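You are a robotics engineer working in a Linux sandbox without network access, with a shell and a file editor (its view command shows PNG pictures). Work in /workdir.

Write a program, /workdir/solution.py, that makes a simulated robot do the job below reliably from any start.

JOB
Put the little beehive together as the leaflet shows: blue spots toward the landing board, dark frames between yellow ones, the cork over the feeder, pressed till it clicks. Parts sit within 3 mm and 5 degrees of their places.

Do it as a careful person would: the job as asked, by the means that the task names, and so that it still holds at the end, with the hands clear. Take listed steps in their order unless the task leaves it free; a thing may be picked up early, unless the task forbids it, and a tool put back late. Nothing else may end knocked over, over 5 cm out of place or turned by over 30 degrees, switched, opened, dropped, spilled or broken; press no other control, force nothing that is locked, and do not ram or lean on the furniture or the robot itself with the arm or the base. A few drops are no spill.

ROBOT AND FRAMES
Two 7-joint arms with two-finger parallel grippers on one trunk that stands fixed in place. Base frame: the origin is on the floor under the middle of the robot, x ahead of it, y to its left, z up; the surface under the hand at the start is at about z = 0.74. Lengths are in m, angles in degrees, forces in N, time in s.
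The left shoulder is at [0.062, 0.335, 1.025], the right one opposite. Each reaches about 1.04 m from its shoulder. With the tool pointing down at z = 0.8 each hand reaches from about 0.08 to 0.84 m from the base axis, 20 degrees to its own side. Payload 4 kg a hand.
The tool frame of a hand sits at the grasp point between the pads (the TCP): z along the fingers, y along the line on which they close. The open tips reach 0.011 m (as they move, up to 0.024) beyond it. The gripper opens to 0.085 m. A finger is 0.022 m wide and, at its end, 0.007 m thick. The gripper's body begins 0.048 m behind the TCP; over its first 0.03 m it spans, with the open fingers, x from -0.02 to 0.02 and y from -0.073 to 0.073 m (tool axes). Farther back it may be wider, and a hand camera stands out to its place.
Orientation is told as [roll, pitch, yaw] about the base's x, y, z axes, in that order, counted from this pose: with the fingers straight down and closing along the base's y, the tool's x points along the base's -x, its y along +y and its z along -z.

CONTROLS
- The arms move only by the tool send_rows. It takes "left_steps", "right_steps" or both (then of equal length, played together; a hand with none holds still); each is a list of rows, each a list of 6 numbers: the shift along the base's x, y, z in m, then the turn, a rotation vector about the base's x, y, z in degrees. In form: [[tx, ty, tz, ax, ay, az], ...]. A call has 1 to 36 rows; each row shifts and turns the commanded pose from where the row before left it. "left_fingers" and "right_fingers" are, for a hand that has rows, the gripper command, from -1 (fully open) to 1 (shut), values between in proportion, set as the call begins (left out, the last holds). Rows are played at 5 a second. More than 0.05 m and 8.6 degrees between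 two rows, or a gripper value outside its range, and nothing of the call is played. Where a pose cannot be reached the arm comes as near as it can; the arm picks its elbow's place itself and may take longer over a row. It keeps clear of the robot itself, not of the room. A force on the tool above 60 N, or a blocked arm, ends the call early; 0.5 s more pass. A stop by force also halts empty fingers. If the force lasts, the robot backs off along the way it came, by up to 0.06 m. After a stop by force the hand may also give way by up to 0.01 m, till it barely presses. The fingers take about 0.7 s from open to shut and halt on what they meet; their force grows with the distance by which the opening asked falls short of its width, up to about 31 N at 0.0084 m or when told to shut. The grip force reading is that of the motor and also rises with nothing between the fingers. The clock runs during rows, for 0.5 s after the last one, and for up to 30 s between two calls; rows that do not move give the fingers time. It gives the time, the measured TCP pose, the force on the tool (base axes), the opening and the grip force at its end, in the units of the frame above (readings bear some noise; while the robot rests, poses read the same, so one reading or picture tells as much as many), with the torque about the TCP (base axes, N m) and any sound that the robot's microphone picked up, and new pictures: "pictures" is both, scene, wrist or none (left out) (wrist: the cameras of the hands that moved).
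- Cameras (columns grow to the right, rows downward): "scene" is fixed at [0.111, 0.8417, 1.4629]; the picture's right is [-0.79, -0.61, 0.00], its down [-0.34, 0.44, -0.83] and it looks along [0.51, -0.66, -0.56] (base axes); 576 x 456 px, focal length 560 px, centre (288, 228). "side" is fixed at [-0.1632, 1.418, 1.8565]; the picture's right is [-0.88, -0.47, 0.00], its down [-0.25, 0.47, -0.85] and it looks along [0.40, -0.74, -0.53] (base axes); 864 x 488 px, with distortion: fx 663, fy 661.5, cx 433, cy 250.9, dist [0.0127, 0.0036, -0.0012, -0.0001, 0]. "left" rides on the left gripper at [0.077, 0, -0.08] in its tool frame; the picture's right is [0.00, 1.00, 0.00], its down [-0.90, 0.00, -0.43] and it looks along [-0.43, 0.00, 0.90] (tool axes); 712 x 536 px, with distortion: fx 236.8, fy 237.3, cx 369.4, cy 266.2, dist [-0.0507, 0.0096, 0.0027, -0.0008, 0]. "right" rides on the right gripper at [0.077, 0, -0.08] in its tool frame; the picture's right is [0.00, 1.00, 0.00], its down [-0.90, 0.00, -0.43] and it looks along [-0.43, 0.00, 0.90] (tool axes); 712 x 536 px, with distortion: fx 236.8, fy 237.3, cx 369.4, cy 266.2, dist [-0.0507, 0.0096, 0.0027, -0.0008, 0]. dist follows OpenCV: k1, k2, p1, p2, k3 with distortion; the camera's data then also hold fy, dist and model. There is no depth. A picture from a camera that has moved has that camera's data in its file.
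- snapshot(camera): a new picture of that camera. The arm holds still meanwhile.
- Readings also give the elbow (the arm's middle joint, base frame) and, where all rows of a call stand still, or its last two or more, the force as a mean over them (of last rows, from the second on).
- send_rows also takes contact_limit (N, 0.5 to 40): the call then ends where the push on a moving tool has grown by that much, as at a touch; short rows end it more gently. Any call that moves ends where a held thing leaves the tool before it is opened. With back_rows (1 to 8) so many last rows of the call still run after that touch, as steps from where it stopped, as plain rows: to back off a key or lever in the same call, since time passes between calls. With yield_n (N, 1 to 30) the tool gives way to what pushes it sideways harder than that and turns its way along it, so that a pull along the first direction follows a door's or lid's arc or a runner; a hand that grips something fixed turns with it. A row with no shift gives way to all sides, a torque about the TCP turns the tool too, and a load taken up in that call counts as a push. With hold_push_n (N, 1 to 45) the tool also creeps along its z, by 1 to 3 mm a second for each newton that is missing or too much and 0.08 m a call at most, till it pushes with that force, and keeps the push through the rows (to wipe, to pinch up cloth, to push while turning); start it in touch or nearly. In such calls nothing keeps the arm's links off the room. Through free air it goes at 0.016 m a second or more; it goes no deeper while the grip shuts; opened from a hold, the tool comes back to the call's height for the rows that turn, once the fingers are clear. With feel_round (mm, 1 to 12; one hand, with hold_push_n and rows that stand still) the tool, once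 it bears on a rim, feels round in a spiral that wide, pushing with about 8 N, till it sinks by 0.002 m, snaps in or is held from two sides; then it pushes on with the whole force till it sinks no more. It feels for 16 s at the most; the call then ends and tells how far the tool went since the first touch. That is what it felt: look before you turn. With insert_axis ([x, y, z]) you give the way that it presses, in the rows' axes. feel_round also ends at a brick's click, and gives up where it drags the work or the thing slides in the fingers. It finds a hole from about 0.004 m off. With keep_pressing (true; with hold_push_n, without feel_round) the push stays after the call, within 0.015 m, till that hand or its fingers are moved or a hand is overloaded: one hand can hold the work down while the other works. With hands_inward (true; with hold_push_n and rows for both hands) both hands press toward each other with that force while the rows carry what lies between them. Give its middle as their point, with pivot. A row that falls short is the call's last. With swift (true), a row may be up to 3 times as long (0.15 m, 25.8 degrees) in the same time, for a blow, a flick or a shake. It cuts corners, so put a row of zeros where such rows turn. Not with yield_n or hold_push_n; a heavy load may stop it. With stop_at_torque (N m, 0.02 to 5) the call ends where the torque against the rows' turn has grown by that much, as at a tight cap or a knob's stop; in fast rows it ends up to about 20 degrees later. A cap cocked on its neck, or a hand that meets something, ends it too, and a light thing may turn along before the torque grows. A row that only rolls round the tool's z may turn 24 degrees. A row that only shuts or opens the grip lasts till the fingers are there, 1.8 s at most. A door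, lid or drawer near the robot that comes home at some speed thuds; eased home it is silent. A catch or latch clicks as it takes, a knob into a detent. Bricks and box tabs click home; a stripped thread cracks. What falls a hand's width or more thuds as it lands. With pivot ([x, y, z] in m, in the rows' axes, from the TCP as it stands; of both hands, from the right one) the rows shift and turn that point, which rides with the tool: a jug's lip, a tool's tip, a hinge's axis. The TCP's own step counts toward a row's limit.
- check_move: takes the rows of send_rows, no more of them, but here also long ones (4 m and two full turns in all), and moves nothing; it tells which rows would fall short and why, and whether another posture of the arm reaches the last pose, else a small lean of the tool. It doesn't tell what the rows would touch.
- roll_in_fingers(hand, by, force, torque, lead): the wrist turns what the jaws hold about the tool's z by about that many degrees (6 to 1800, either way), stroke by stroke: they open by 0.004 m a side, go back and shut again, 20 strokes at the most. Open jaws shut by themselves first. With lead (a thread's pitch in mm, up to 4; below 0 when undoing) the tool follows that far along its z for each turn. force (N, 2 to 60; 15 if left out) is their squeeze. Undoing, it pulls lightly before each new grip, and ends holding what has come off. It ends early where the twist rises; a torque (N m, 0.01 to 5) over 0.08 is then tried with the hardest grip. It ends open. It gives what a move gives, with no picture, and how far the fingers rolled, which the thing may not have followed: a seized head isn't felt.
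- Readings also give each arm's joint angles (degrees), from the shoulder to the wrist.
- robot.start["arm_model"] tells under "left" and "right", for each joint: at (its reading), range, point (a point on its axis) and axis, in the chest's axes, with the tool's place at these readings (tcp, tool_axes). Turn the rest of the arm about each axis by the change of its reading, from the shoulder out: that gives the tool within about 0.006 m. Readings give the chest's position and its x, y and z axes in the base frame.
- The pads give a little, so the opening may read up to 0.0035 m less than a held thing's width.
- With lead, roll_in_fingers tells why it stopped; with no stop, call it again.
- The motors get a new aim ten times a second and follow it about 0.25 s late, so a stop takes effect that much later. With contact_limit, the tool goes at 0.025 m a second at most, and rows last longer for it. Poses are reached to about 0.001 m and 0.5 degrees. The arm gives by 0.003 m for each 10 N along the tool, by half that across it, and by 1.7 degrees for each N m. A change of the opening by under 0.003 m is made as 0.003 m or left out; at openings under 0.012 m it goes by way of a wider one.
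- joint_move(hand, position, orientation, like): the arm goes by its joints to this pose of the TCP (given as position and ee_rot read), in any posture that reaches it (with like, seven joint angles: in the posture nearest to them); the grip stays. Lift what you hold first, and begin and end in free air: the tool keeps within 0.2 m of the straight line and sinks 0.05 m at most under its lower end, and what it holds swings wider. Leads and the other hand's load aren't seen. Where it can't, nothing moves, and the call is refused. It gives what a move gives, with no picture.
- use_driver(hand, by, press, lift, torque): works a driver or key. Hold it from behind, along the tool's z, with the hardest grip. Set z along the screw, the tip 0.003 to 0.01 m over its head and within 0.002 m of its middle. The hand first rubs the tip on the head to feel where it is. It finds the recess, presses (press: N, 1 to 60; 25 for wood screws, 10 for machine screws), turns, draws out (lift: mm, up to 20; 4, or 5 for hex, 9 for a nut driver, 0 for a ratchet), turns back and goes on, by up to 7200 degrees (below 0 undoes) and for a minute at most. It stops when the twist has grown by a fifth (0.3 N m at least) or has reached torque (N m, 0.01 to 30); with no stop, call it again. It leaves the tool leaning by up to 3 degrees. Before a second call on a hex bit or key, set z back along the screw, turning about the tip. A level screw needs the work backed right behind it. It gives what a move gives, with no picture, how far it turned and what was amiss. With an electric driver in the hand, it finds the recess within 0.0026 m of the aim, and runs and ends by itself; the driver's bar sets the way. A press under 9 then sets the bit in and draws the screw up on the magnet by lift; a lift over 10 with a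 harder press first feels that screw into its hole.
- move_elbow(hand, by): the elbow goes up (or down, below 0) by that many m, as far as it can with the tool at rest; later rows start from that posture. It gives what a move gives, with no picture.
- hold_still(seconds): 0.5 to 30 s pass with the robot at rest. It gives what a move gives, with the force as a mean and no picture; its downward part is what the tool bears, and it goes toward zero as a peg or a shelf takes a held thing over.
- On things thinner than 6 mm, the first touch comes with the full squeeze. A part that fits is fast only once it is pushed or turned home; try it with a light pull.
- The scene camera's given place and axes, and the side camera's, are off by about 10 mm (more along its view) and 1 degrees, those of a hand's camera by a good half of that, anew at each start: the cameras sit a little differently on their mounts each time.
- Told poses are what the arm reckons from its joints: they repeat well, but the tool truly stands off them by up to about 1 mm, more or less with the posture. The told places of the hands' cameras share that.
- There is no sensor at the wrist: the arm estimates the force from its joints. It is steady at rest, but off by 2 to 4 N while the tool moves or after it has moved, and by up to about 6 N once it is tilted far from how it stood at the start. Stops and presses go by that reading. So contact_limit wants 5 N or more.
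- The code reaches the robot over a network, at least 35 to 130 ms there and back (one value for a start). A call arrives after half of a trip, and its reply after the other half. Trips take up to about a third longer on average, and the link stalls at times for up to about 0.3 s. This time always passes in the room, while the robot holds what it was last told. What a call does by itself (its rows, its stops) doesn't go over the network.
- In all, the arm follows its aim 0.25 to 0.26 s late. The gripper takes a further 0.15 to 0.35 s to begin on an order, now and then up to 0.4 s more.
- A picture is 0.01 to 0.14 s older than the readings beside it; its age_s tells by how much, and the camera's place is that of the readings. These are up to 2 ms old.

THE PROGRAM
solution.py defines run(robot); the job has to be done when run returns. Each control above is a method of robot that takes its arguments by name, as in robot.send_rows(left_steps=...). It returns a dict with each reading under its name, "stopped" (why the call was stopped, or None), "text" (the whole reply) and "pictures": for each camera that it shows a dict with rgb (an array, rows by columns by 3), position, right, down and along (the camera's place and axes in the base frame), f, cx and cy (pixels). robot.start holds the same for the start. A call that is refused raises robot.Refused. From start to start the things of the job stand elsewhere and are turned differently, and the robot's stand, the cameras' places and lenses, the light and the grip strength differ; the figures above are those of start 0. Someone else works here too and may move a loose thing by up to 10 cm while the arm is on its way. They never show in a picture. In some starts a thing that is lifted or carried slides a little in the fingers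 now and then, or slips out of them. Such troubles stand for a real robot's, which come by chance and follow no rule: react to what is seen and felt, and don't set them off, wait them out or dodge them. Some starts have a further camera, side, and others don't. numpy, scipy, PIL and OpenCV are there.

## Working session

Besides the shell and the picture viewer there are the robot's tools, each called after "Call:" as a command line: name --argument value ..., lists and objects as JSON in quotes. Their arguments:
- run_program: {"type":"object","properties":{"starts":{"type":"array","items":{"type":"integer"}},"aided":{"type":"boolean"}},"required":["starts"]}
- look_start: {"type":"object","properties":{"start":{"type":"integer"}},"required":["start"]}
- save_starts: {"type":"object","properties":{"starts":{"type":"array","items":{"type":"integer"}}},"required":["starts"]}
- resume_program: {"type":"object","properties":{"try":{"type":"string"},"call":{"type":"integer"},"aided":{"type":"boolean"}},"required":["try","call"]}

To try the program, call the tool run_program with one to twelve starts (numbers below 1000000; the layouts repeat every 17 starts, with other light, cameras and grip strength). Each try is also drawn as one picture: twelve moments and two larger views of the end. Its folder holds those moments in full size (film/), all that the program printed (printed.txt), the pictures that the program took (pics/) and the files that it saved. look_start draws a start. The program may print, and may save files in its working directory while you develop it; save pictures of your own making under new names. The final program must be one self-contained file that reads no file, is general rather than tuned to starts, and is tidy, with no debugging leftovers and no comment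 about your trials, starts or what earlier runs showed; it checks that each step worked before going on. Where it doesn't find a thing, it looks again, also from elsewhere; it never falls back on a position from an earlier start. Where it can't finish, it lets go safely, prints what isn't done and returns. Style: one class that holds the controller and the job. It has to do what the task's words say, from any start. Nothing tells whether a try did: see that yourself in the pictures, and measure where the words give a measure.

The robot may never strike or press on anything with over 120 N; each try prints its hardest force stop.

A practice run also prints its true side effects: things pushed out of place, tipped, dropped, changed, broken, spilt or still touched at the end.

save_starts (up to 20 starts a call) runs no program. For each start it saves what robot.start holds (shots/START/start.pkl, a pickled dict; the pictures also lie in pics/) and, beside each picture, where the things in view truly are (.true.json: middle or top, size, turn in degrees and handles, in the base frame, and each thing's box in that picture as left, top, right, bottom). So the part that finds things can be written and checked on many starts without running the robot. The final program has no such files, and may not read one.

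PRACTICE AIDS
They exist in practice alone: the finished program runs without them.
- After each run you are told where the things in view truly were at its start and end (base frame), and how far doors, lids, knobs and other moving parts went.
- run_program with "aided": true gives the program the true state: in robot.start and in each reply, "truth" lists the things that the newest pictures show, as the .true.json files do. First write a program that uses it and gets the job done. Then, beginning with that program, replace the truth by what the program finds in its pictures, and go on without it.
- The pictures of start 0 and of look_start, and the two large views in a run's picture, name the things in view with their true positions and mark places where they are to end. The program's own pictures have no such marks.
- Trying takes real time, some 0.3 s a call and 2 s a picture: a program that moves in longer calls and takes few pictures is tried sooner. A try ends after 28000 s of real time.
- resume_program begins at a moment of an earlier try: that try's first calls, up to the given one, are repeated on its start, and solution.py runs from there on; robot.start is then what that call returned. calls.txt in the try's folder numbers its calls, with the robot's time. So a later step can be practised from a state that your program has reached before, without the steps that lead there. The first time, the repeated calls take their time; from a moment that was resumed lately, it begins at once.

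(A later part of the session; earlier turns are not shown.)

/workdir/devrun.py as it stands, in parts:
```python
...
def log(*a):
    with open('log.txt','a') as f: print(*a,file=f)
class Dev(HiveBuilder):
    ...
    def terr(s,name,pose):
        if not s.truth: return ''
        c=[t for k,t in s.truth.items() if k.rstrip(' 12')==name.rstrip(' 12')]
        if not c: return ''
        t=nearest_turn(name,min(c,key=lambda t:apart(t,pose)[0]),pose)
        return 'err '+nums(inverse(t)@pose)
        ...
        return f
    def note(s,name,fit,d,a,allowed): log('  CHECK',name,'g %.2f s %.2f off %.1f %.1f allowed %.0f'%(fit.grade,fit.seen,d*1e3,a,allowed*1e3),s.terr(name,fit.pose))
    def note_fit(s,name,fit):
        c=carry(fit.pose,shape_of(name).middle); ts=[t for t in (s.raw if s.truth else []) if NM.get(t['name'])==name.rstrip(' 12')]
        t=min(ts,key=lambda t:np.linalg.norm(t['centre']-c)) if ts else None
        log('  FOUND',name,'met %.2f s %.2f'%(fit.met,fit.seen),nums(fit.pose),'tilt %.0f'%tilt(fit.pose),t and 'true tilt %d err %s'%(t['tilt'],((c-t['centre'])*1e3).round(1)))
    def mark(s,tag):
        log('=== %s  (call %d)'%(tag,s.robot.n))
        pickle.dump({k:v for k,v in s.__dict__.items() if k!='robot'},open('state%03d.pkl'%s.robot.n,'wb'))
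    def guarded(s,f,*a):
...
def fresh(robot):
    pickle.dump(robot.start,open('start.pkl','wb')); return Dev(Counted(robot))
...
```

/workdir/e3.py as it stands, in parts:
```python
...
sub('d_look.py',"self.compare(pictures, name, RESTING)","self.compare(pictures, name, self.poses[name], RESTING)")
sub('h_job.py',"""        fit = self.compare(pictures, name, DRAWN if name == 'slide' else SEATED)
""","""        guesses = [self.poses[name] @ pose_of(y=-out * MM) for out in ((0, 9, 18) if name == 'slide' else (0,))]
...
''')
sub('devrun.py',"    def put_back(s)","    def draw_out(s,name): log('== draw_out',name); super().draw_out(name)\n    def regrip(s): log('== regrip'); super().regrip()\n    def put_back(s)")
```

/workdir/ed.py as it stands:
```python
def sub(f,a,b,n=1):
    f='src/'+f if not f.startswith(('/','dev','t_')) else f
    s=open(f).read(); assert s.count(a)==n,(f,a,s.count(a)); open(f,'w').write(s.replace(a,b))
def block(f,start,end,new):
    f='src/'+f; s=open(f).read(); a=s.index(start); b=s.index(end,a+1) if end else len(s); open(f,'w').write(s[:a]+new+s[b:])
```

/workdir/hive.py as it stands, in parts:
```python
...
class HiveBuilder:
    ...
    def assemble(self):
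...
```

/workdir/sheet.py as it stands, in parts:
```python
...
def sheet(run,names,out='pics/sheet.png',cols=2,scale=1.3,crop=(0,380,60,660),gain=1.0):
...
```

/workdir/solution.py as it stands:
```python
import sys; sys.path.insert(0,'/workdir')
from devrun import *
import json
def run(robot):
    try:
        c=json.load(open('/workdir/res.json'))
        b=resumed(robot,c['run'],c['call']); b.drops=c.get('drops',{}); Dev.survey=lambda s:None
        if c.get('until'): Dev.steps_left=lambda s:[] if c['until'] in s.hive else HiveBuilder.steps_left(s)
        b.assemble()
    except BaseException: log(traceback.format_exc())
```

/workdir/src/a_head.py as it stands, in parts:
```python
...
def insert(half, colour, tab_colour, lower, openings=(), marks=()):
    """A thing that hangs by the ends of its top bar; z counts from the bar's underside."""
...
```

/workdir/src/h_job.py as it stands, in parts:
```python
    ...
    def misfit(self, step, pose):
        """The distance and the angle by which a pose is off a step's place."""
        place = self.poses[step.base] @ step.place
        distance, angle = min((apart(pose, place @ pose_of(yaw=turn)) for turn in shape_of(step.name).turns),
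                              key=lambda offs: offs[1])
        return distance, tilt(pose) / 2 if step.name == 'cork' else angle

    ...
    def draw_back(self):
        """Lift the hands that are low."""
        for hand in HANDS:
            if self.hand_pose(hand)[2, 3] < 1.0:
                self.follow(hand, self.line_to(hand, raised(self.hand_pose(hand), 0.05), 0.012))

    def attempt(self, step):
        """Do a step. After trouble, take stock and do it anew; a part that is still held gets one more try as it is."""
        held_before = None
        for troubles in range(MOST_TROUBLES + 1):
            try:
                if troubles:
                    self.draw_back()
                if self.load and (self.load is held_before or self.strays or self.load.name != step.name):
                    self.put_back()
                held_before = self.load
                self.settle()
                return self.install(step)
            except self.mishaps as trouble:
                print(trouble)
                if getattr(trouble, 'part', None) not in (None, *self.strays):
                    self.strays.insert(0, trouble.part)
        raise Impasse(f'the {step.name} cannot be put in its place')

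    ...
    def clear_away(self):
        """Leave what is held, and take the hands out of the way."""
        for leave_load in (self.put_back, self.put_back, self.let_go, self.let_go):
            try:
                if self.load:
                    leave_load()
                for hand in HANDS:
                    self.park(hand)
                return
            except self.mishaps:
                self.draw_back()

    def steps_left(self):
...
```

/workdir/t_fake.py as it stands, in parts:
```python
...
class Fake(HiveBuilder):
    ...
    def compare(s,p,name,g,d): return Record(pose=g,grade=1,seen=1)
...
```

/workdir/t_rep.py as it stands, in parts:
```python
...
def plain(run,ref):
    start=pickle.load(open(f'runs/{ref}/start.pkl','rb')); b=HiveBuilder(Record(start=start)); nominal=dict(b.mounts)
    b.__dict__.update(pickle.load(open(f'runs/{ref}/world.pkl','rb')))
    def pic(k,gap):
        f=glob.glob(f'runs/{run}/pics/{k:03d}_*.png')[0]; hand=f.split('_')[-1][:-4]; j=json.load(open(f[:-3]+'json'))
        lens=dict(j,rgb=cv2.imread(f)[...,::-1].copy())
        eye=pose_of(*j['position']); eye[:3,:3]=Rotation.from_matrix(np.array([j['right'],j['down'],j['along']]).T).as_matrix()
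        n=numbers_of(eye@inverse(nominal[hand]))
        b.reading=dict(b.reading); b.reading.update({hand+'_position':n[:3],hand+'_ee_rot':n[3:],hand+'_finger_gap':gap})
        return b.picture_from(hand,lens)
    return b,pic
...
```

```bash
cd /workdir; sed -i 's/Record(start=/Record(Refused=KeyError,start=/' dev.py t_lay.py t_rep.py t_study.py; python - <<'E'
from ed import *
sub('h_job.py',"""        for leave_load in (self.put_back, self.put_back, self.let_go, self.let_go):
            try:
                if self.load:
""","""        for troubles, leave_load in enumerate((self.put_back, self.put_back, self.let_go, self.let_go)):
            try:
                if troubles:
                    self.draw_back()
                if self.load:
""")
sub('h_job.py',"""            except self.mishaps:
                self.draw_back()
""","""            except self.mishaps as trouble:
                print(trouble)
""")
sub('devrun.py',"    def note(s,name,fit,d,a,allowed):","""    def compare(s,*a): s.cmp=super().compare(*a); return s.cmp
    def sits(s,pics,step,allowed):
        r=super().sits(pics,step,allowed); s.note(step.name+' '+str(r),s.cmp,*s.misfit(step,s.poses[step.name] if r else s.cmp.pose),allowed); return r
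    def fallen_fits(s,pics,name,g):
        r=super().fallen_fits(pics,name,g)
        if len(g)==2: s.note_fit(name,r[0])
        return r
    def note(s,name,fit,d,a,allowed):""")
sub('devrun.py',"s.terr(name,fit.pose))\n    def note_fit","s.terr(name.rsplit(' ',1)[0],fit.pose))\n    def note_fit")
sub('devrun.py',"if k!='robot'}","if k not in('robot','mishaps')}")
E
./build.sh; (timeout 570 python t_study.py 033 52 53 54 55 > o1.txt 2>&1 &) ; timeout 560 python t_fake.py 0 1 2 3 4 5 6 7 8 2>&1 | cut -c1-200; cat o1.txt
```

```text
0 ok t452 cpu35 worst3.6 fl:l0 sl:r0 bo:r14 fe:r0 ex:r0 ho:l0 ho:r0 br:l0 br:r0 co:r0 co:r0 ro:l0
1 ok t413 cpu48 worst2.1 sl:r14 bo:l0 fe:l0 ex:l0 ho:l0 ho:l0 br:l0 br:l0 co:l0 co:l14 ro:l0
2 ok t457 cpu41 worst0.9 fl:l0 sl:r0 bo:r0 fe:r0 ex:r0 ho:l0 ho:r0 br:l0 br:r0 co:r0 co:r0 ro:l0
3 ok t504 cpu46 worst1.4 sl:r0 co:r14 fl:l0 sl:r0 bo:l0 fe:l0 ex:l0 ho:l0 ho:l14 br:l0 br:r14 co:r14 co:r27 ro:l0
4 ok t417 cpu43 worst4.7 sl:r0 bo:l0 fe:l0 ex:l0 ho:l0 ho:l0 br:l0 br:l0 co:l0 co:l0 ro:l0
5 ok t430 cpu32 worst2.3 sl:r0 bo:l0 fe:l0 ex:r0 ho:l0 ho:r0 br:l0 br:r0 co:r0 co:r0 ro:l0
6 ok t438 cpu30 worst1.3 fl:l0 sl:r14 bo:l0 fe:l14 ex:l0 ho:l0 ho:l0 br:l0 br:l14 co:r27 co:r14 ro:l0
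7 ok t404 cpu34 worst0.9 sl:r0 bo:l0 fe:l0 ex:l0 ho:l0 ho:l0 br:l0 br:l0 co:l0 co:l0 ro:l0
8 ok t481 cpu38 worst1.2 sl:l0 fl:l0 sl:l0 bo:l0 fe:l0 ex:l0 ho:l0 ho:l0 br:l0 br:l0 co:r14 co:l27 co:l0 ro:l0
52 missing [] time 59.1 table 0.7401554401878541
   floo 0.5 0.3 -0.3 | roof 0.7 -0.4 -0.5 | slid 1.0 -0.2 -0.0 | body 0.9 -0.1 0.1 | cove -0.2 0.1 -0.6 | feed 0.9 0.4 -0.1 | excl 0.8 1.5 -0.3 | hone 0.0 0.5 -0.2 | hone 0.3 0.6 -0.4 | broo -0.9 0.4 -0.2 | broo -0.5 0.4 0.1 | rack -0.3 3.5 -0.1 | cork 0.7 0.0 13.7
53 missing [] time 56.7 table 0.7400574807664215
   floo 0.4 -0.6 0.2 | roof 0.5 -0.7 -0.3 | slid 0.1 -0.3 0.1 | body 0.6 -0.7 -0.2 | cove -0.4 0.2 -0.1 | feed 0.3 -0.2 -0.1 | excl 0.4 0.4 -0.0 | hone -0.2 -0.0 -0.0 | hone -0.0 -0.1 -0.0 | broo -0.7 -0.2 -0.1 | broo -0.4 -0.5 0.0 | rack -0.7 1.6 -0.1 | cork -0.0 0.6 12.0
54 missing [] time 57.3 table 0.7396516525868693
   floo 0.2 -0.2 -0.1 | roof 0.1 -0.7 0.3 | slid 0.8 0.2 -0.4 | body 0.5 0.1 -0.1 | cove -0.3 0.6 0.1 | feed 1.0 -0.1 -0.0 | excl 0.4 1.0 -0.0 | hone 0.4 0.1 -0.0 | hone 0.2 0.0 0.1 | broo 0.3 0.2 0.3 | broo -0.3 0.2 -0.1 | rack -0.5 2.3 -0.0 | cork 0.4 1.6 0.4
55 missing [] time 53.0 table 0.7400795046507265
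   floo -0.9 -0.1 0.2 | roof -0.2 -0.2 0.3 | slid -0.4 -0.2 0.1 | body -0.3 -0.6 -0.5 | cove -0.5 0.2 0.3 | feed 0.1 -0.2 -0.0 | excl 0.3 0.2 0.0 | hone -0.4 -0.4 -0.1 | hone -0.5 -0.3 -0.1 | broo -0.4 0.0 0.2 | broo -0.5 -0.1 -0.2 | rack -0.5 2.8 0.0 | cork 0.5 1.0 -13.3
```

```bash
cd /workdir; cp hive.py solution.py; cp -r src src_bak5; ls runs/029_start50 | head -20
```

```text
calls.txt
film
film.png
pics
printed.txt
solution.py
```

Call:
run_program --starts '[56,57,58,59,60,61]'

```text
start 56: the program ran to its end; ended at 616 s after 256 calls; force stops 0; side effects: none; picture: runs/035_start56/film.png
truly, at the start (base frame, m): hive floor middle [0.578, 0.084, 0.756], turned -94.0 degrees; floor slide middle [0.383, 0.06, 0.752], turned -85.0 degrees; hive body middle [0.384, 0.361, 0.791], turned -116.0 degrees; honey frame middle [0.37, -0.117, 0.793], turned -90.0 degrees; brood frame middle [0.37, -0.202, 0.793], turned -90.0 degrees; brood frame middle [0.37, -0.327, 0.793], turned -90.0 degrees; honey frame middle [0.37, -0.285, 0.793], turned -90.0 degrees; queen excluder middle [0.37, -0.243, 0.794], turned -90.0 degrees; hive feeder middle [0.37, -0.159, 0.794], turned -90.0 degrees; inner cover middle [0.622, -0.181, 0.755], turned -94.0 degrees; hive roof middle [0.608, 0.385, 0.778], turned 80.0 degrees; feed cork middle [0.626, -0.39, 0.752], turned -121.0 degrees
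truly, at the end (base frame, m): hive floor middle [0.579, 0.084, 0.756], turned -94.0 degrees; floor slide middle [0.554, 0.067, 0.757], turned -94.0 degrees; hive body middle [0.579, 0.066, 0.818], turned -94.0 degrees; honey frame middle [0.584, 0.139, 0.818], turned -94.0 degrees; brood frame middle [0.582, 0.108, 0.818], turned -94.0 degrees; brood frame middle [0.579, 0.076, 0.818], turned -94.0 degrees; honey frame middle [0.576, 0.043, 0.818], turned -94.0 degrees; queen excluder middle [0.575, 0.02, 0.819], turned -94.0 degrees; hive feeder middle [0.574, -0.007, 0.819], turned -94.0 degrees; inner cover middle [0.579, 0.066, 0.879], turned -95.0 degrees; hive roof middle [0.579, 0.067, 0.9], turned 86.0 degrees; feed cork middle [0.573, -0.006, 0.882], turned -115.0 degrees

start 57: the program ran to its end; ended at 661 s after 268 calls; force stops 0; side effects: none; picture: runs/035_start57/film.png
truly, at the start (base frame, m): hive floor middle [0.711, 0.154, 0.756], turned -68.0 degrees; floor slide middle [0.486, 0.142, 0.752], turned -101.0 degrees; hive body middle [0.474, 0.391, 0.791], turned -79.0 degrees; honey frame middle [0.47, -0.017, 0.793], turned -90.0 degrees; brood frame middle [0.47, -0.102, 0.793], turned -90.0 degrees; brood frame middle [0.47, -0.227, 0.793], turned -90.0 degrees; honey frame middle [0.47, -0.185, 0.793], turned -90.0 degrees; queen excluder middle [0.47, -0.143, 0.794], turned -90.0 degrees; hive feeder middle [0.47, -0.059, 0.794], turned -90.0 degrees; inner cover middle [0.773, -0.125, 0.755], turned -142.0 degrees; hive roof middle [0.717, 0.453, 0.778], turned -74.0 degrees; feed cork middle [0.705, -0.29, 0.752], turned -78.0 degrees
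truly, at the end (base frame, m): hive floor middle [0.662, 0.162, 0.756], turned -87.0 degrees; floor slide middle [0.639, 0.143, 0.757], turned -87.0 degrees; hive body middle [0.663, 0.143, 0.818], turned -87.0 degrees; honey frame middle [0.665, 0.121, 0.818], turned -86.0 degrees; brood frame middle [0.663, 0.153, 0.818], turned -87.0 degrees; brood frame middle [0.661, 0.185, 0.818], turned -86.0 degrees; honey frame middle [0.659, 0.217, 0.818], turned -87.0 degrees; queen excluder middle [0.667, 0.097, 0.819], turned -87.0 degrees; hive feeder middle [0.667, 0.071, 0.819], turned -87.0 degrees; inner cover middle [0.663, 0.143, 0.879], turned -87.0 degrees; hive roof middle [0.663, 0.143, 0.9], turned -87.0 degrees; feed cork middle [0.667, 0.071, 0.882], turned -85.0 degrees

start 58: the program ran to its end; ended at 601 s after 253 calls; force stops 0; side effects: none; picture: runs/035_start58/film.png
truly, at the start (base frame, m): hive floor middle [0.6, 0.217, 0.756], turned -90.0 degrees; floor slide middle [0.373, 0.208, 0.752], turned -90.0 degrees; hive body middle [0.381, 0.438, 0.791], turned -77.0 degrees; honey frame middle [0.37, 0.033, 0.793], turned -90.0 degrees; brood frame middle [0.37, -0.052, 0.793], turned -90.0 degrees; brood frame middle [0.37, -0.177, 0.793], turned -90.0 degrees; honey frame middle [0.37, -0.135, 0.793], turned -90.0 degrees; queen excluder middle [0.37, -0.093, 0.794], turned -90.0 degrees; hive feeder middle [0.37, -0.009, 0.794], turned -90.0 degrees; inner cover middle [0.538, -0.044, 0.755], turned -92.0 degrees; hive roof middle [0.581, 0.542, 0.778], turned -99.0 degrees; feed cork middle [0.477, -0.22, 0.752], turned -100.0 degrees
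truly, at the end (base frame, m): hive floor middle [0.601, 0.219, 0.756], turned -90.0 degrees; floor slide middle [0.576, 0.201, 0.757], turned -90.0 degrees; hive body middle [0.6, 0.201, 0.818], turned -90.0 degrees; honey frame middle [0.599, 0.179, 0.818], turned -91.0 degrees; brood frame middle [0.601, 0.243, 0.818], turned -90.0 degrees; brood frame middle [0.599, 0.21, 0.818], turned -90.0 degrees; honey frame middle [0.6, 0.274, 0.818], turned -90.0 degrees; queen excluder middle [0.6, 0.154, 0.819], turned -90.0 degrees; hive feeder middle [0.599, 0.129, 0.819], turned -90.0 degrees; inner cover middle [0.6, 0.202, 0.879], turned -90.0 degrees; hive roof middle [0.599, 0.202, 0.9], turned -90.0 degrees; feed cork middle [0.599, 0.13, 0.882], turned -90.0 degrees; copper boiler middle [0.41, -0.84, 0.775], turned -90.0 degrees; copper column middle [0.55, -0.785, 0.765], turned -90.0 degrees

start 59: the program ran to its end; ended at 856 s after 391 calls; force stops 0; side effects: none; picture: runs/035_start59/film.png
truly, at the start (base frame, m): hive floor middle [0.715, 0.178, 0.756], turned -88.0 degrees; floor slide middle [0.513, 0.236, 0.752], turned -165.0 degrees; hive body middle [0.495, 0.498, 0.791], turned 17.0 degrees; honey frame middle [0.47, 0.033, 0.793], turned -90.0 degrees; brood frame middle [0.47, -0.052, 0.793], turned -90.0 degrees; brood frame middle [0.47, -0.177, 0.793], turned -90.0 degrees; honey frame middle [0.47, -0.135, 0.793], turned -90.0 degrees; queen excluder middle [0.47, -0.093, 0.794], turned -90.0 degrees; hive feeder middle [0.47, -0.009, 0.794], turned -90.0 degrees; inner cover middle [0.807, -0.109, 0.755], turned 100.0 degrees; hive roof middle [0.717, 0.498, 0.778], turned 94.0 degrees; feed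 cork middle [0.607, -0.078, 0.752], turned -58.0 degrees
truly, at the end (base frame, m): hive floor middle [0.72, 0.218, 0.756], turned -102.0 degrees; floor slide middle [0.692, 0.205, 0.757], turned -102.0 degrees; hive body middle [0.716, 0.2, 0.818], turned -102.0 degrees; honey frame middle [0.712, 0.178, 0.818], turned -102.0 degrees; brood frame middle [0.719, 0.21, 0.818], turned -102.0 degrees; brood frame middle [0.725, 0.242, 0.818], turned -102.0 degrees; honey frame middle [0.731, 0.273, 0.818], turned -102.0 degrees; queen excluder middle [0.706, 0.155, 0.819], turned -102.0 degrees; hive feeder middle [0.701, 0.129, 0.819], turned -102.0 degrees; inner cover middle [0.716, 0.199, 0.879], turned -102.0 degrees; hive roof middle [0.717, 0.2, 0.9], turned -102.0 degrees; feed cork middle [0.701, 0.129, 0.882], turned -49.0 degrees
the cover left the fingers
no way for the left hand
no way for the left hand

start 60: the program ran to its end; ended at 2174 s after 1300 calls; force stops 0; side effects: none; picture: runs/035_start60/film.png
truly, at the start (base frame, m): hive floor middle [0.62, 0.201, 0.756], turned -83.0 degrees; floor slide middle [0.395, 0.185, 0.752], turned -3.0 degrees; hive body middle [0.362, 0.449, 0.791], turned -88.0 degrees; honey frame middle [0.37, 0.033, 0.793], turned -90.0 degrees; brood frame middle [0.37, -0.052, 0.793], turned -90.0 degrees; brood frame middle [0.37, -0.177, 0.793], turned -90.0 degrees; honey frame middle [0.37, -0.135, 0.793], turned -90.0 degrees; queen excluder middle [0.37, -0.093, 0.794], turned -90.0 degrees; hive feeder middle [0.37, -0.009, 0.794], turned -90.0 degrees; inner cover middle [0.562, -0.08, 0.755], turned -94.0 degrees; hive roof middle [0.558, 0.591, 0.778], turned -96.0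 degrees; feed cork middle [0.504, -0.262, 0.752], turned 15.0 degrees
truly, at the end (base frame, m): hive floor middle [0.605, 0.212, 0.756], turned -93.0 degrees; floor slide middle [0.58, 0.194, 0.757], turned -93.0 degrees; hive body middle [0.603, 0.195, 0.818], turned -93.0 degrees; honey frame middle [0.37, 0.033, 0.793], turned -90.0 degrees; brood frame middle [0.37, -0.052, 0.793], turned -90.0 degrees; brood frame middle [0.37, -0.177, 0.793], turned -90.0 degrees; honey frame middle [0.37, -0.135, 0.793], turned -90.0 degrees; queen excluder middle [0.37, 0.006, 0.795], turned 83.0 degrees; hive feeder middle [0.6, 0.123, 0.819], turned -93.0 degrees; inner cover middle [0.562, -0.08, 0.755], turned -94.0 degrees; hive roof middle [0.558, 0.591, 0.778], turned -96.0 degrees; feed cork middle [0.504, -0.262, 0.752], turned 15.0 degrees; copper boiler middle [0.41, -0.84, 0.775], turned -90.0 degrees; copper column middle [0.55, -0.785, 0.765], turned -90.0 degrees
the feeder left the fingers
the excluder does not sink home
the excluder is not in its place
the fingers missed the excluder
the excluder left the fingers
the place for the excluder is not free
the place for the excluder is not free
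the place for the excluder is not free
the excluder is not where it was
the excluder left the fingers
the excluder cannot be put in its place
not done: excluder, honey frame 1, honey frame 2, brood frame 1, brood frame 2, cover, cork, roof

start 61: the program ran to its end; ended at 612 s after 254 calls; force stops 0; side effects: none; picture: runs/035_start61/film.png
truly, at the start (base frame, m): hive floor middle [0.595, 0.137, 0.756], turned -101.0 degrees; floor slide middle [0.375, 0.15, 0.752], turned -84.0 degrees; hive body middle [0.358, 0.386, 0.791], turned -98.0 degrees; honey frame middle [0.37, -0.067, 0.793], turned -90.0 degrees; brood frame middle [0.37, -0.152, 0.793], turned -90.0 degrees; brood frame middle [0.37, -0.277, 0.793], turned -90.0 degrees; honey frame middle [0.37, -0.235, 0.793], turned -90.0 degrees; queen excluder middle [0.37, -0.193, 0.794], turned -90.0 degrees; hive feeder middle [0.37, -0.109, 0.794], turned -90.0 degrees; inner cover middle [0.75, -0.154, 0.755], turned -8.0 degrees; hive roof middle [0.57, 0.495, 0.778], turned 114.0 degrees; feed cork middle [0.548, -0.202, 0.752], turned -62.0 degrees
truly, at the end (base frame, m): hive floor middle [0.598, 0.137, 0.756], turned -101.0 degrees; floor slide middle [0.571, 0.124, 0.757], turned -101.0 degrees; hive body middle [0.594, 0.119, 0.818], turned -101.0 degrees; honey frame middle [0.59, 0.098, 0.818], turned -101.0 degrees; brood frame middle [0.603, 0.16, 0.818], turned -101.0 degrees; brood frame middle [0.596, 0.129, 0.818], turned -101.0 degrees; honey frame middle [0.608, 0.192, 0.818], turned -101.0 degrees; queen excluder middle [0.585, 0.074, 0.819], turned -101.0 degrees; hive feeder middle [0.58, 0.048, 0.819], turned -101.0 degrees; inner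 cover middle [0.595, 0.119, 0.879], turned -101.0 degrees; hive roof middle [0.595, 0.12, 0.9], turned 79.0 degrees; feed cork middle [0.581, 0.049, 0.882], turned -54.0 degrees
```

View /workdir/runs/035_start60/film.png

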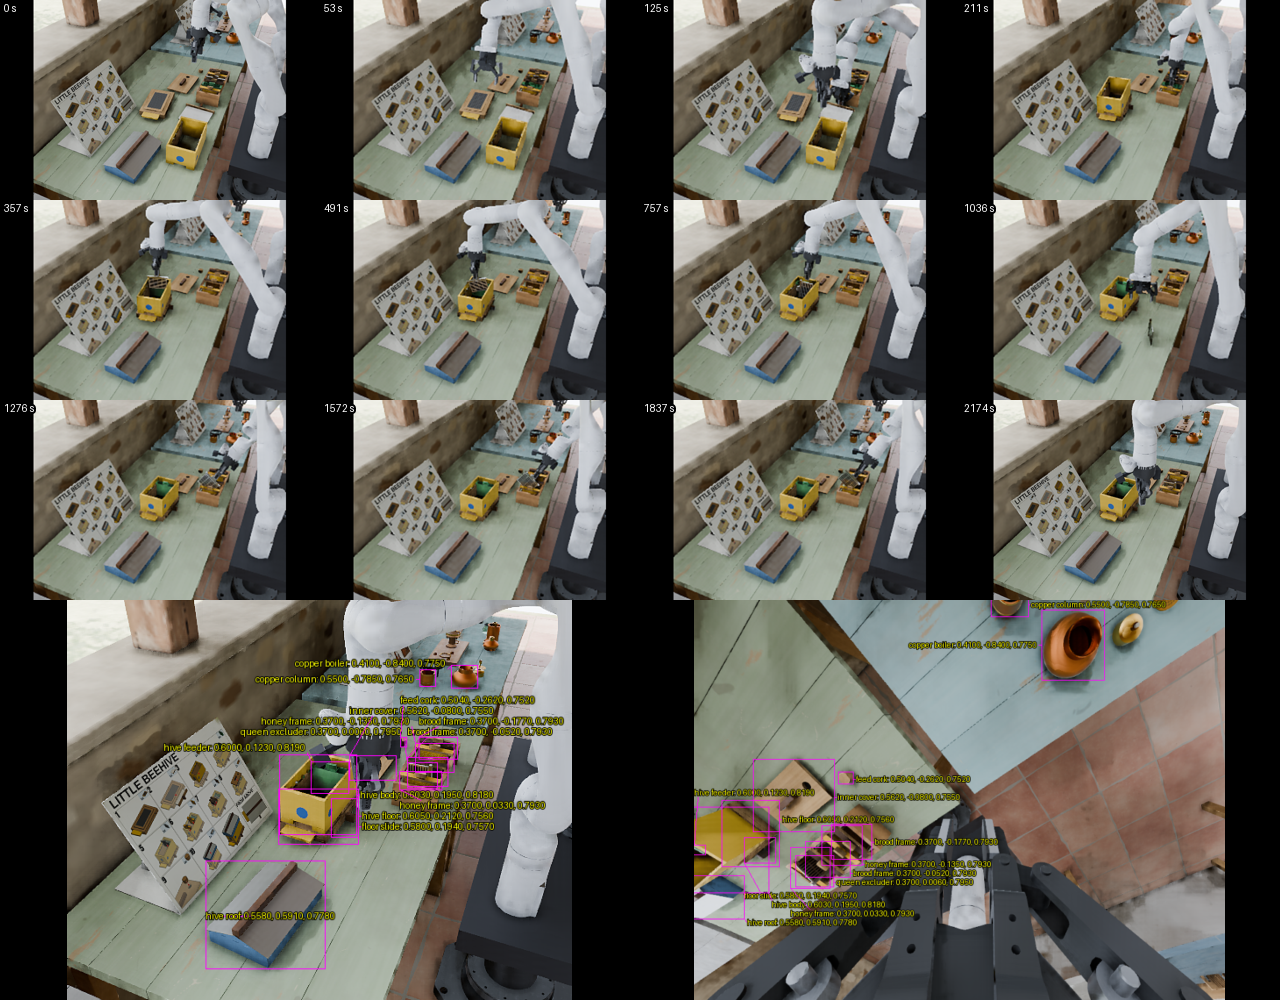

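```bash
cd /workdir; head -c 1500 runs/035_start60/calls.txt; echo; ls runs/035_start60/pics | wc -l; ls runs/035_start60/pics | head -8; grep -n "left the\|thud\|stop" runs/035_start60/calls.txt | head -40 | cut -c1-200
```

```text
1 7.6 s joint_move
2 15.5 s joint_move
3 18.1 s send_rows
4 18.2 s snapshot
5 20.5 s send_rows
6 20.6 s snapshot
7 24.0 s send_rows
8 24.1 s snapshot
9 28.4 s send_rows
10 28.5 s snapshot
11 30.7 s send_rows
12 30.9 s snapshot
13 35.7 s send_rows
14 40.6 s send_rows
15 40.8 s snapshot
16 43.0 s send_rows
17 43.1 s snapshot
18 47.2 s send_rows
19 47.3 s snapshot
20 51.0 s send_rows
21 51.1 s snapshot
22 53.3 s send_rows
23 53.4 s snapshot
24 89.4 s send_rows
25 89.5 s snapshot
26 91.1 s send_rows
27 94.5 s send_rows
28 95.9 s send_rows
29 103.6 s send_rows
30 105.2 s send_rows
31 106.6 s send_rows
32 106.7 s snapshot
33 111.8 s send_rows
34 116.6 s send_rows
35 116.7 s snapshot
36 117.9 s send_rows
37 121.3 s send_rows
38 123.1 s send_rows
39 123.2 s snapshot
40 124.7 s send_rows
41 131.1 s send_rows
42 131.2 s snapshot
43 135.3 s send_rows
44 135.4 s snapshot
45 137.2 s send_rows
46 141.0 s send_rows
47 141.3 s snapshot
48 149.3 s send_rows
49 150.2 s send_rows
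50 151.8 s send_rows
51 153.4 s send_rows
52 156.3 s send_rows
53 156.5 s snapshot
54 158.4 s send_rows
55 158.5 s snapshot
56 161.6 s send_rows
57 161.7 s snapshot
58 168.6 s send_rows
59 173.0 s send_rows
60 173.1 s snapshot
61 174.3 s send_rows
62 177.7 s send_rows
63 179.5 s send_rows
64 179.6 s snapshot
65 181.1 s send_rows
66 186.0 s send_rows
67 186.1 s snapshot
68 189.2 s send_rows
69 189.3 s snapshot
70 190.5 s send_rows
71 194.1 s send_rows
72 195.7 s send_rows
73 197.3 s send_rows
74 200.1 s send_rows
75 200
308
000_left.json
000_left.png
000_right.json
000_right.png
000_scene.json
000_scene.png
000_side.json
000_side.png
```

```bash
cd /workdir; awk '$2>200 && $2<800 && $4=="snapshot"{printf "%s@%s ",$1,$2}' runs/035_start60/calls.txt; echo; ls runs/035_start60/pics/*.png | sed 's/.*\///' | tr '\n' ' ' | cut -c1-1500; cat sheet.py
```

```text
75@200.2 77@202.3 79@206.6 83@213.4 87@220.4 89@221.9 91@223.5 93@224.7 95@225.8 97@227.0 99@228.2 101@229.3 103@250.3 105@252.0 107@253.8 109@255.6 111@260.5 115@267.0 118@274.3 126@301.8 128@303.8 130@307.7 134@314.3 137@322.0 272@533.4 274@535.2 374@700.7 376@702.8 378@705.1 381@711.8 383@713.0 385@714.1 387@715.7 389@716.8 391@718.4 393@719.5 395@720.7 397@741.7 399@743.5 401@745.3 403@747.1 408@763.0 412@773.3 418@784.0 420@785.2 422@786.7 424@788.3 426@789.8 428@791.1 430@792.2 432@793.4 
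000_left.png 000_right.png 000_scene.png 000_side.png 006_right.png 008_right.png 011_right.png 014_right.png 016_right.png 020_left.png 023_left.png 026_left.png 028_left.png 031_left.png 034_left.png 043_left.png 047_right.png 052_right.png 056_right.png 059_right.png 062_right.png 069_right.png 072_right.png 074_right.png 078_left.png 083_left.png 086_left.png 089_left.png 096_left.png 098_left.png 100_left.png 1057_left.png 105_left.png 109_left.png 111_left.png 114_left.png 116_left.png 118_left.png 120_left.png 122_left.png 124_left.png 127_left.png 129_left.png 1307_left.png 1309_left.png 1311_left.png 1313_left.png 1316_left.png 1318_left.png 131_left.png 1320_left.png 1322_left.png 1324_left.png 1326_left.png 1328_left.png 1330_left.png 1332_left.png 1334_left.png 1336_left.png 1338_left.png 133_left.png 1340_left.png 1342_left.png 1344_left.png 1346_left.png 1348_left.png 1350_left.png 1353_left.png 1355_left.png 135_left.png 1360_left.png 140_left.png 143_left.png 153_left.png 155_left.png 157_left.png 161_left.png 165_left.png 309_left.png 311_left.png 416_left.png 418_left.png 420_left.png 424_left.png 426_left.png 428_left.png 430_left.png 432_left.png 434_left.png 436_left.png 438_left.png 440_left.png 442_left.png 444_left.png 446_left.png 452_left.png 456_left.png 462_left.png 464_left.png 466_left.png 468_left.png 470_left.png 472_left.png 474_left.png 476_left.png 479_left.png 481_left.png 483_left.png 485_left.png 487_left.png 489_left.png 491_left.png 493
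import pickle,cv2,numpy as np,sys
def sheet(run,names,out='pics/sheet.png',cols=2,scale=1.3,crop=(0,380,60,660),gain=1.0):
    ims=[]
    for n in names:
        im=pickle.load(open(f'{run}/{n}.pkl','rb'))['rgb'][crop[0]:crop[1],crop[2]:crop[3]][::-1,::-1,::-1]
        im=(255*(im/255.)**(1/gain)).astype(np.uint8)
        im=cv2.resize(im,None,fx=scale,fy=scale,interpolation=cv2.INTER_CUBIC)
        cv2.putText(im,n,(5,20),0,0.7,(0,255,255),2); ims.append(im)
    while len(ims)%cols: ims.append(ims[0]*0)
    cv2.imwrite(out,np.vstack([np.hstack(ims[i:i+cols]) for i in range(0,len(ims),cols)]))
if __name__=='__main__': sheet(sys.argv[1],sys.argv[3:],sys.argv[2],gain=1.3)
```

```bash
cd /workdir; cat > sh2.py <<'E'
import cv2,numpy as np,sys,glob
run=sys.argv[1]; ims=[]
for n in sys.argv[2:]:
    f=glob.glob(f'runs/{run}/pics/{int(n):03d}_*.png')[0]; im=cv2.imread(f)[0:400,120:620]; im=cv2.resize(im,None,fx=1.1,fy=1.1,interpolation=cv2.INTER_CUBIC)
    cv2.putText(im,n,(5,20),0,0.7,(0,255,255),2); ims.append(im)
while len(ims)%3: ims.append(ims[0]*0)
cv2.imwrite('pics/sheet.png',np.vstack([np.hstack(ims[i:i+3]) for i in range(0,len(ims),3)]))
E
python sh2.py 035_start60 140 143 153 157 161 165 309 311 416; sed -n 137,175p runs/035_start60/calls.txt | tr '\n' ';'
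```

```text
137 322.0 s snapshot;138 323.6 s send_rows;139 331.1 s send_rows;140 332.5 s send_rows;141 334.4 s send_rows;142 336.2 s send_rows;143 337.2 s send_rows;144 339.0 s send_rows;145 340.7 s send_rows;146 341.7 s send_rows;147 343.5 s send_rows;148 345.1 s send_rows;149 346.1 s send_rows;150 348.0 s send_rows;151 349.8 s send_rows;152 350.9 s send_rows;153 352.8 s send_rows;154 354.5 s send_rows;155 355.5 s send_rows;156 357.4 s send_rows;157 358.4 s send_rows;158 360.4 s send_rows;159 362.0 s send_rows;160 363.0 s send_rows;161 365.1 s send_rows;162 366.6 s send_rows;163 367.6 s send_rows;164 369.4 s send_rows;165 371.2 s send_rows;166 372.4 s send_rows;167 374.1 s send_rows;168 375.7 s send_rows;169 376.7 s send_rows;170 378.6 s send_rows;171 380.3 s send_rows;172 381.3 s send_rows;173 383.3 s send_rows;174 385.0 s send_rows;175 386.2 s send_rows;
```

View /workdir/pics/sheet.png

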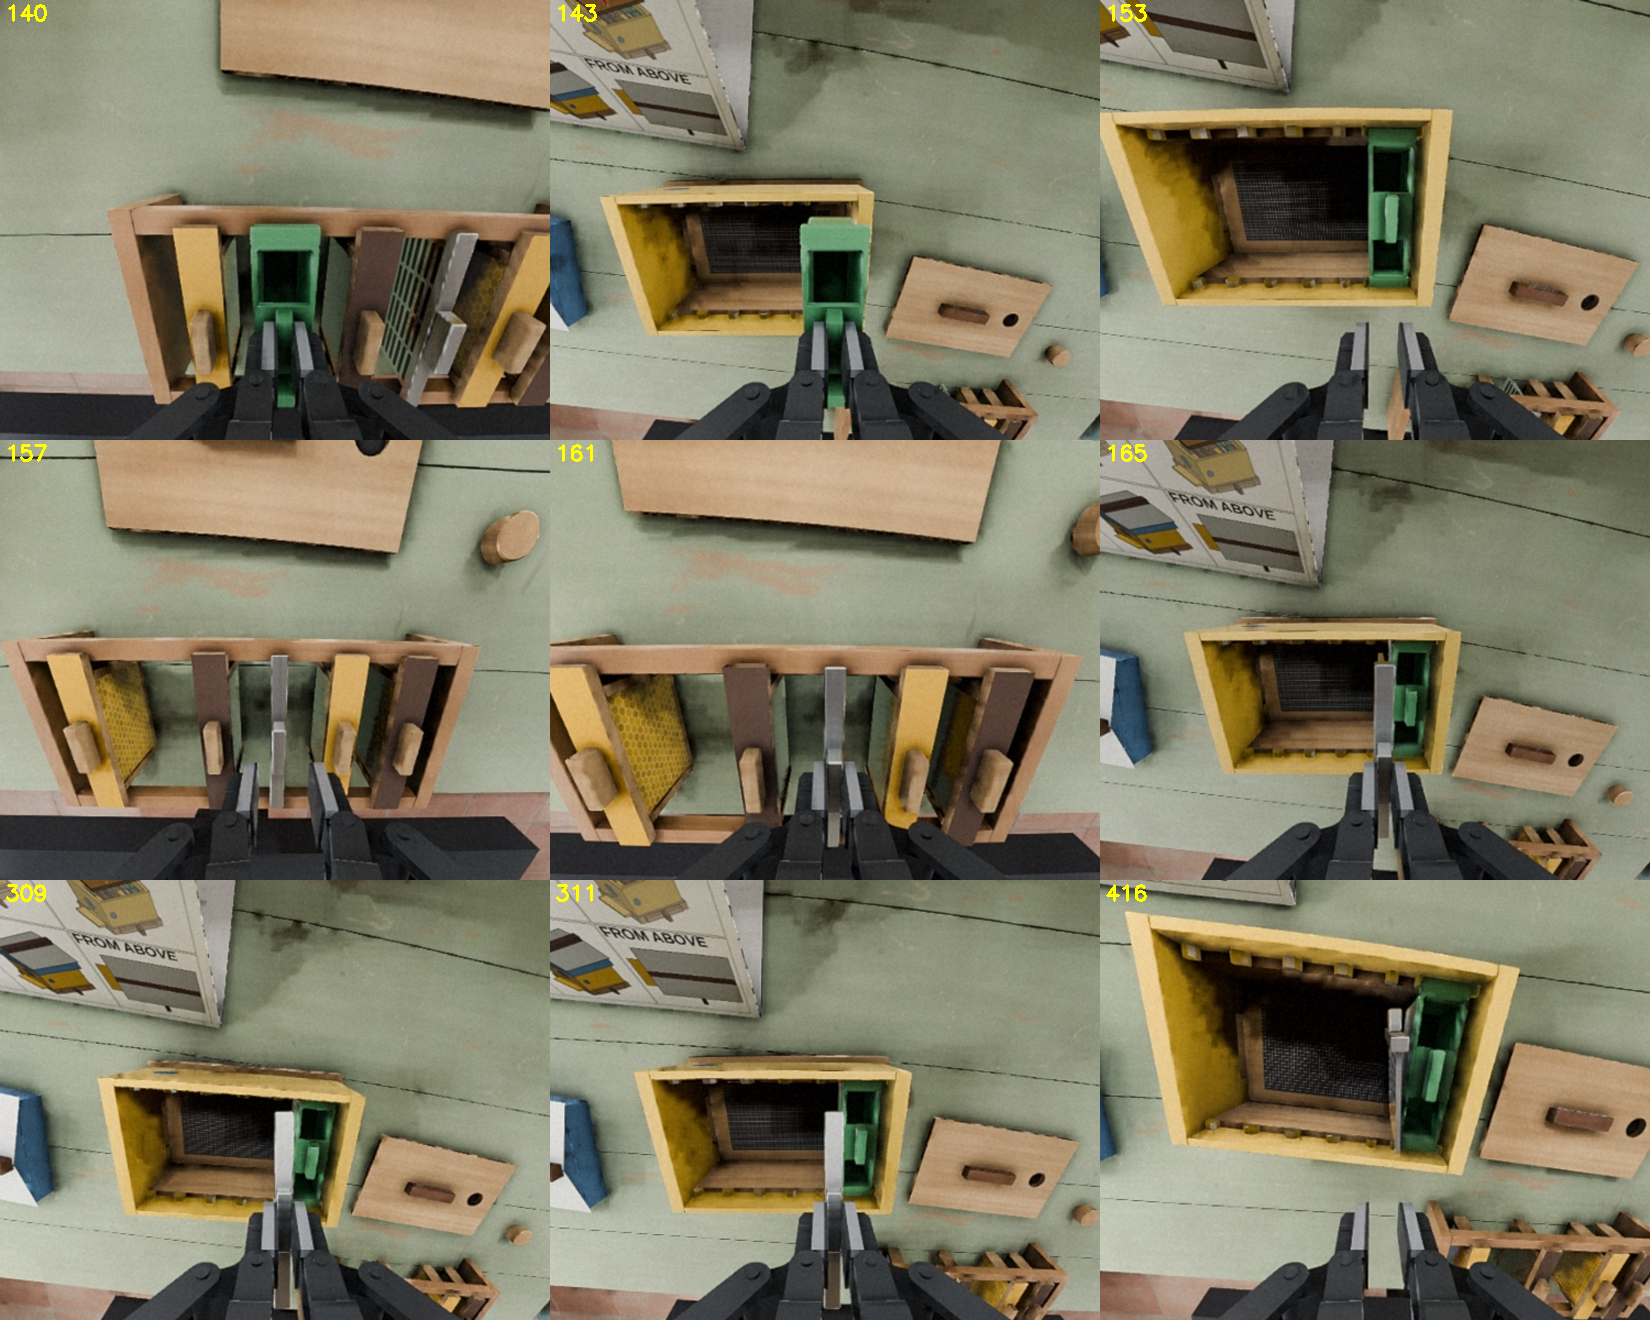

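```bash
cd /workdir; cat > solution.py <<'E'
import sys; sys.path.insert(0,'/workdir')
from devrun import *
def run(robot):
    try:
        b=fresh(robot); b.cap=3; b.assemble()
    except BaseException: log(traceback.format_exc())
E
```

```text
(no output)
```

Call:
run_program --starts '[60]' --aided true

```text
start 60: the program ran to its end; ended at 624 s after 253 calls; force stops 0; side effects: none; picture: runs/036_start60/film.png
truly, at the start (base frame, m): hive floor middle [0.62, 0.201, 0.756], turned -83.0 degrees; floor slide middle [0.395, 0.185, 0.752], turned -3.0 degrees; hive body middle [0.362, 0.449, 0.791], turned -88.0 degrees; honey frame middle [0.37, 0.033, 0.793], turned -90.0 degrees; brood frame middle [0.37, -0.052, 0.793], turned -90.0 degrees; brood frame middle [0.37, -0.177, 0.793], turned -90.0 degrees; honey frame middle [0.37, -0.135, 0.793], turned -90.0 degrees; queen excluder middle [0.37, -0.093, 0.794], turned -90.0 degrees; hive feeder middle [0.37, -0.009, 0.794], turned -90.0 degrees; inner cover middle [0.562, -0.08, 0.755], turned -94.0 degrees; hive roof middle [0.558, 0.591, 0.778], turned -96.0 degrees; feed cork middle [0.504, -0.262, 0.752], turned 15.0 degrees
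truly, at the end (base frame, m): hive floor middle [0.624, 0.226, 0.756], turned -83.0 degrees; floor slide middle [0.602, 0.205, 0.757], turned -83.0 degrees; hive body middle [0.626, 0.208, 0.818], turned -82.0 degrees; honey frame middle [0.629, 0.187, 0.818], turned -82.0 degrees; brood frame middle [0.626, 0.218, 0.818], turned -82.0 degrees; brood frame middle [0.621, 0.25, 0.818], turned -82.0 degrees; honey frame middle [0.616, 0.281, 0.818], turned -82.0 degrees; queen excluder middle [0.632, 0.162, 0.819], turned -82.0 degrees; hive feeder middle [0.637, 0.137, 0.819], turned -82.0 degrees; inner cover middle [0.626, 0.209, 0.879], turned -82.0 degrees; hive roof middle [0.627, 0.209, 0.9], turned -82.0 degrees; feed cork middle [0.636, 0.138, 0.882], turned 2.0 degrees; copper boiler middle [0.41, -0.84, 0.775], turned -90.0 degrees; copper column middle [0.55, -0.785, 0.765], turned -90.0 degrees
```

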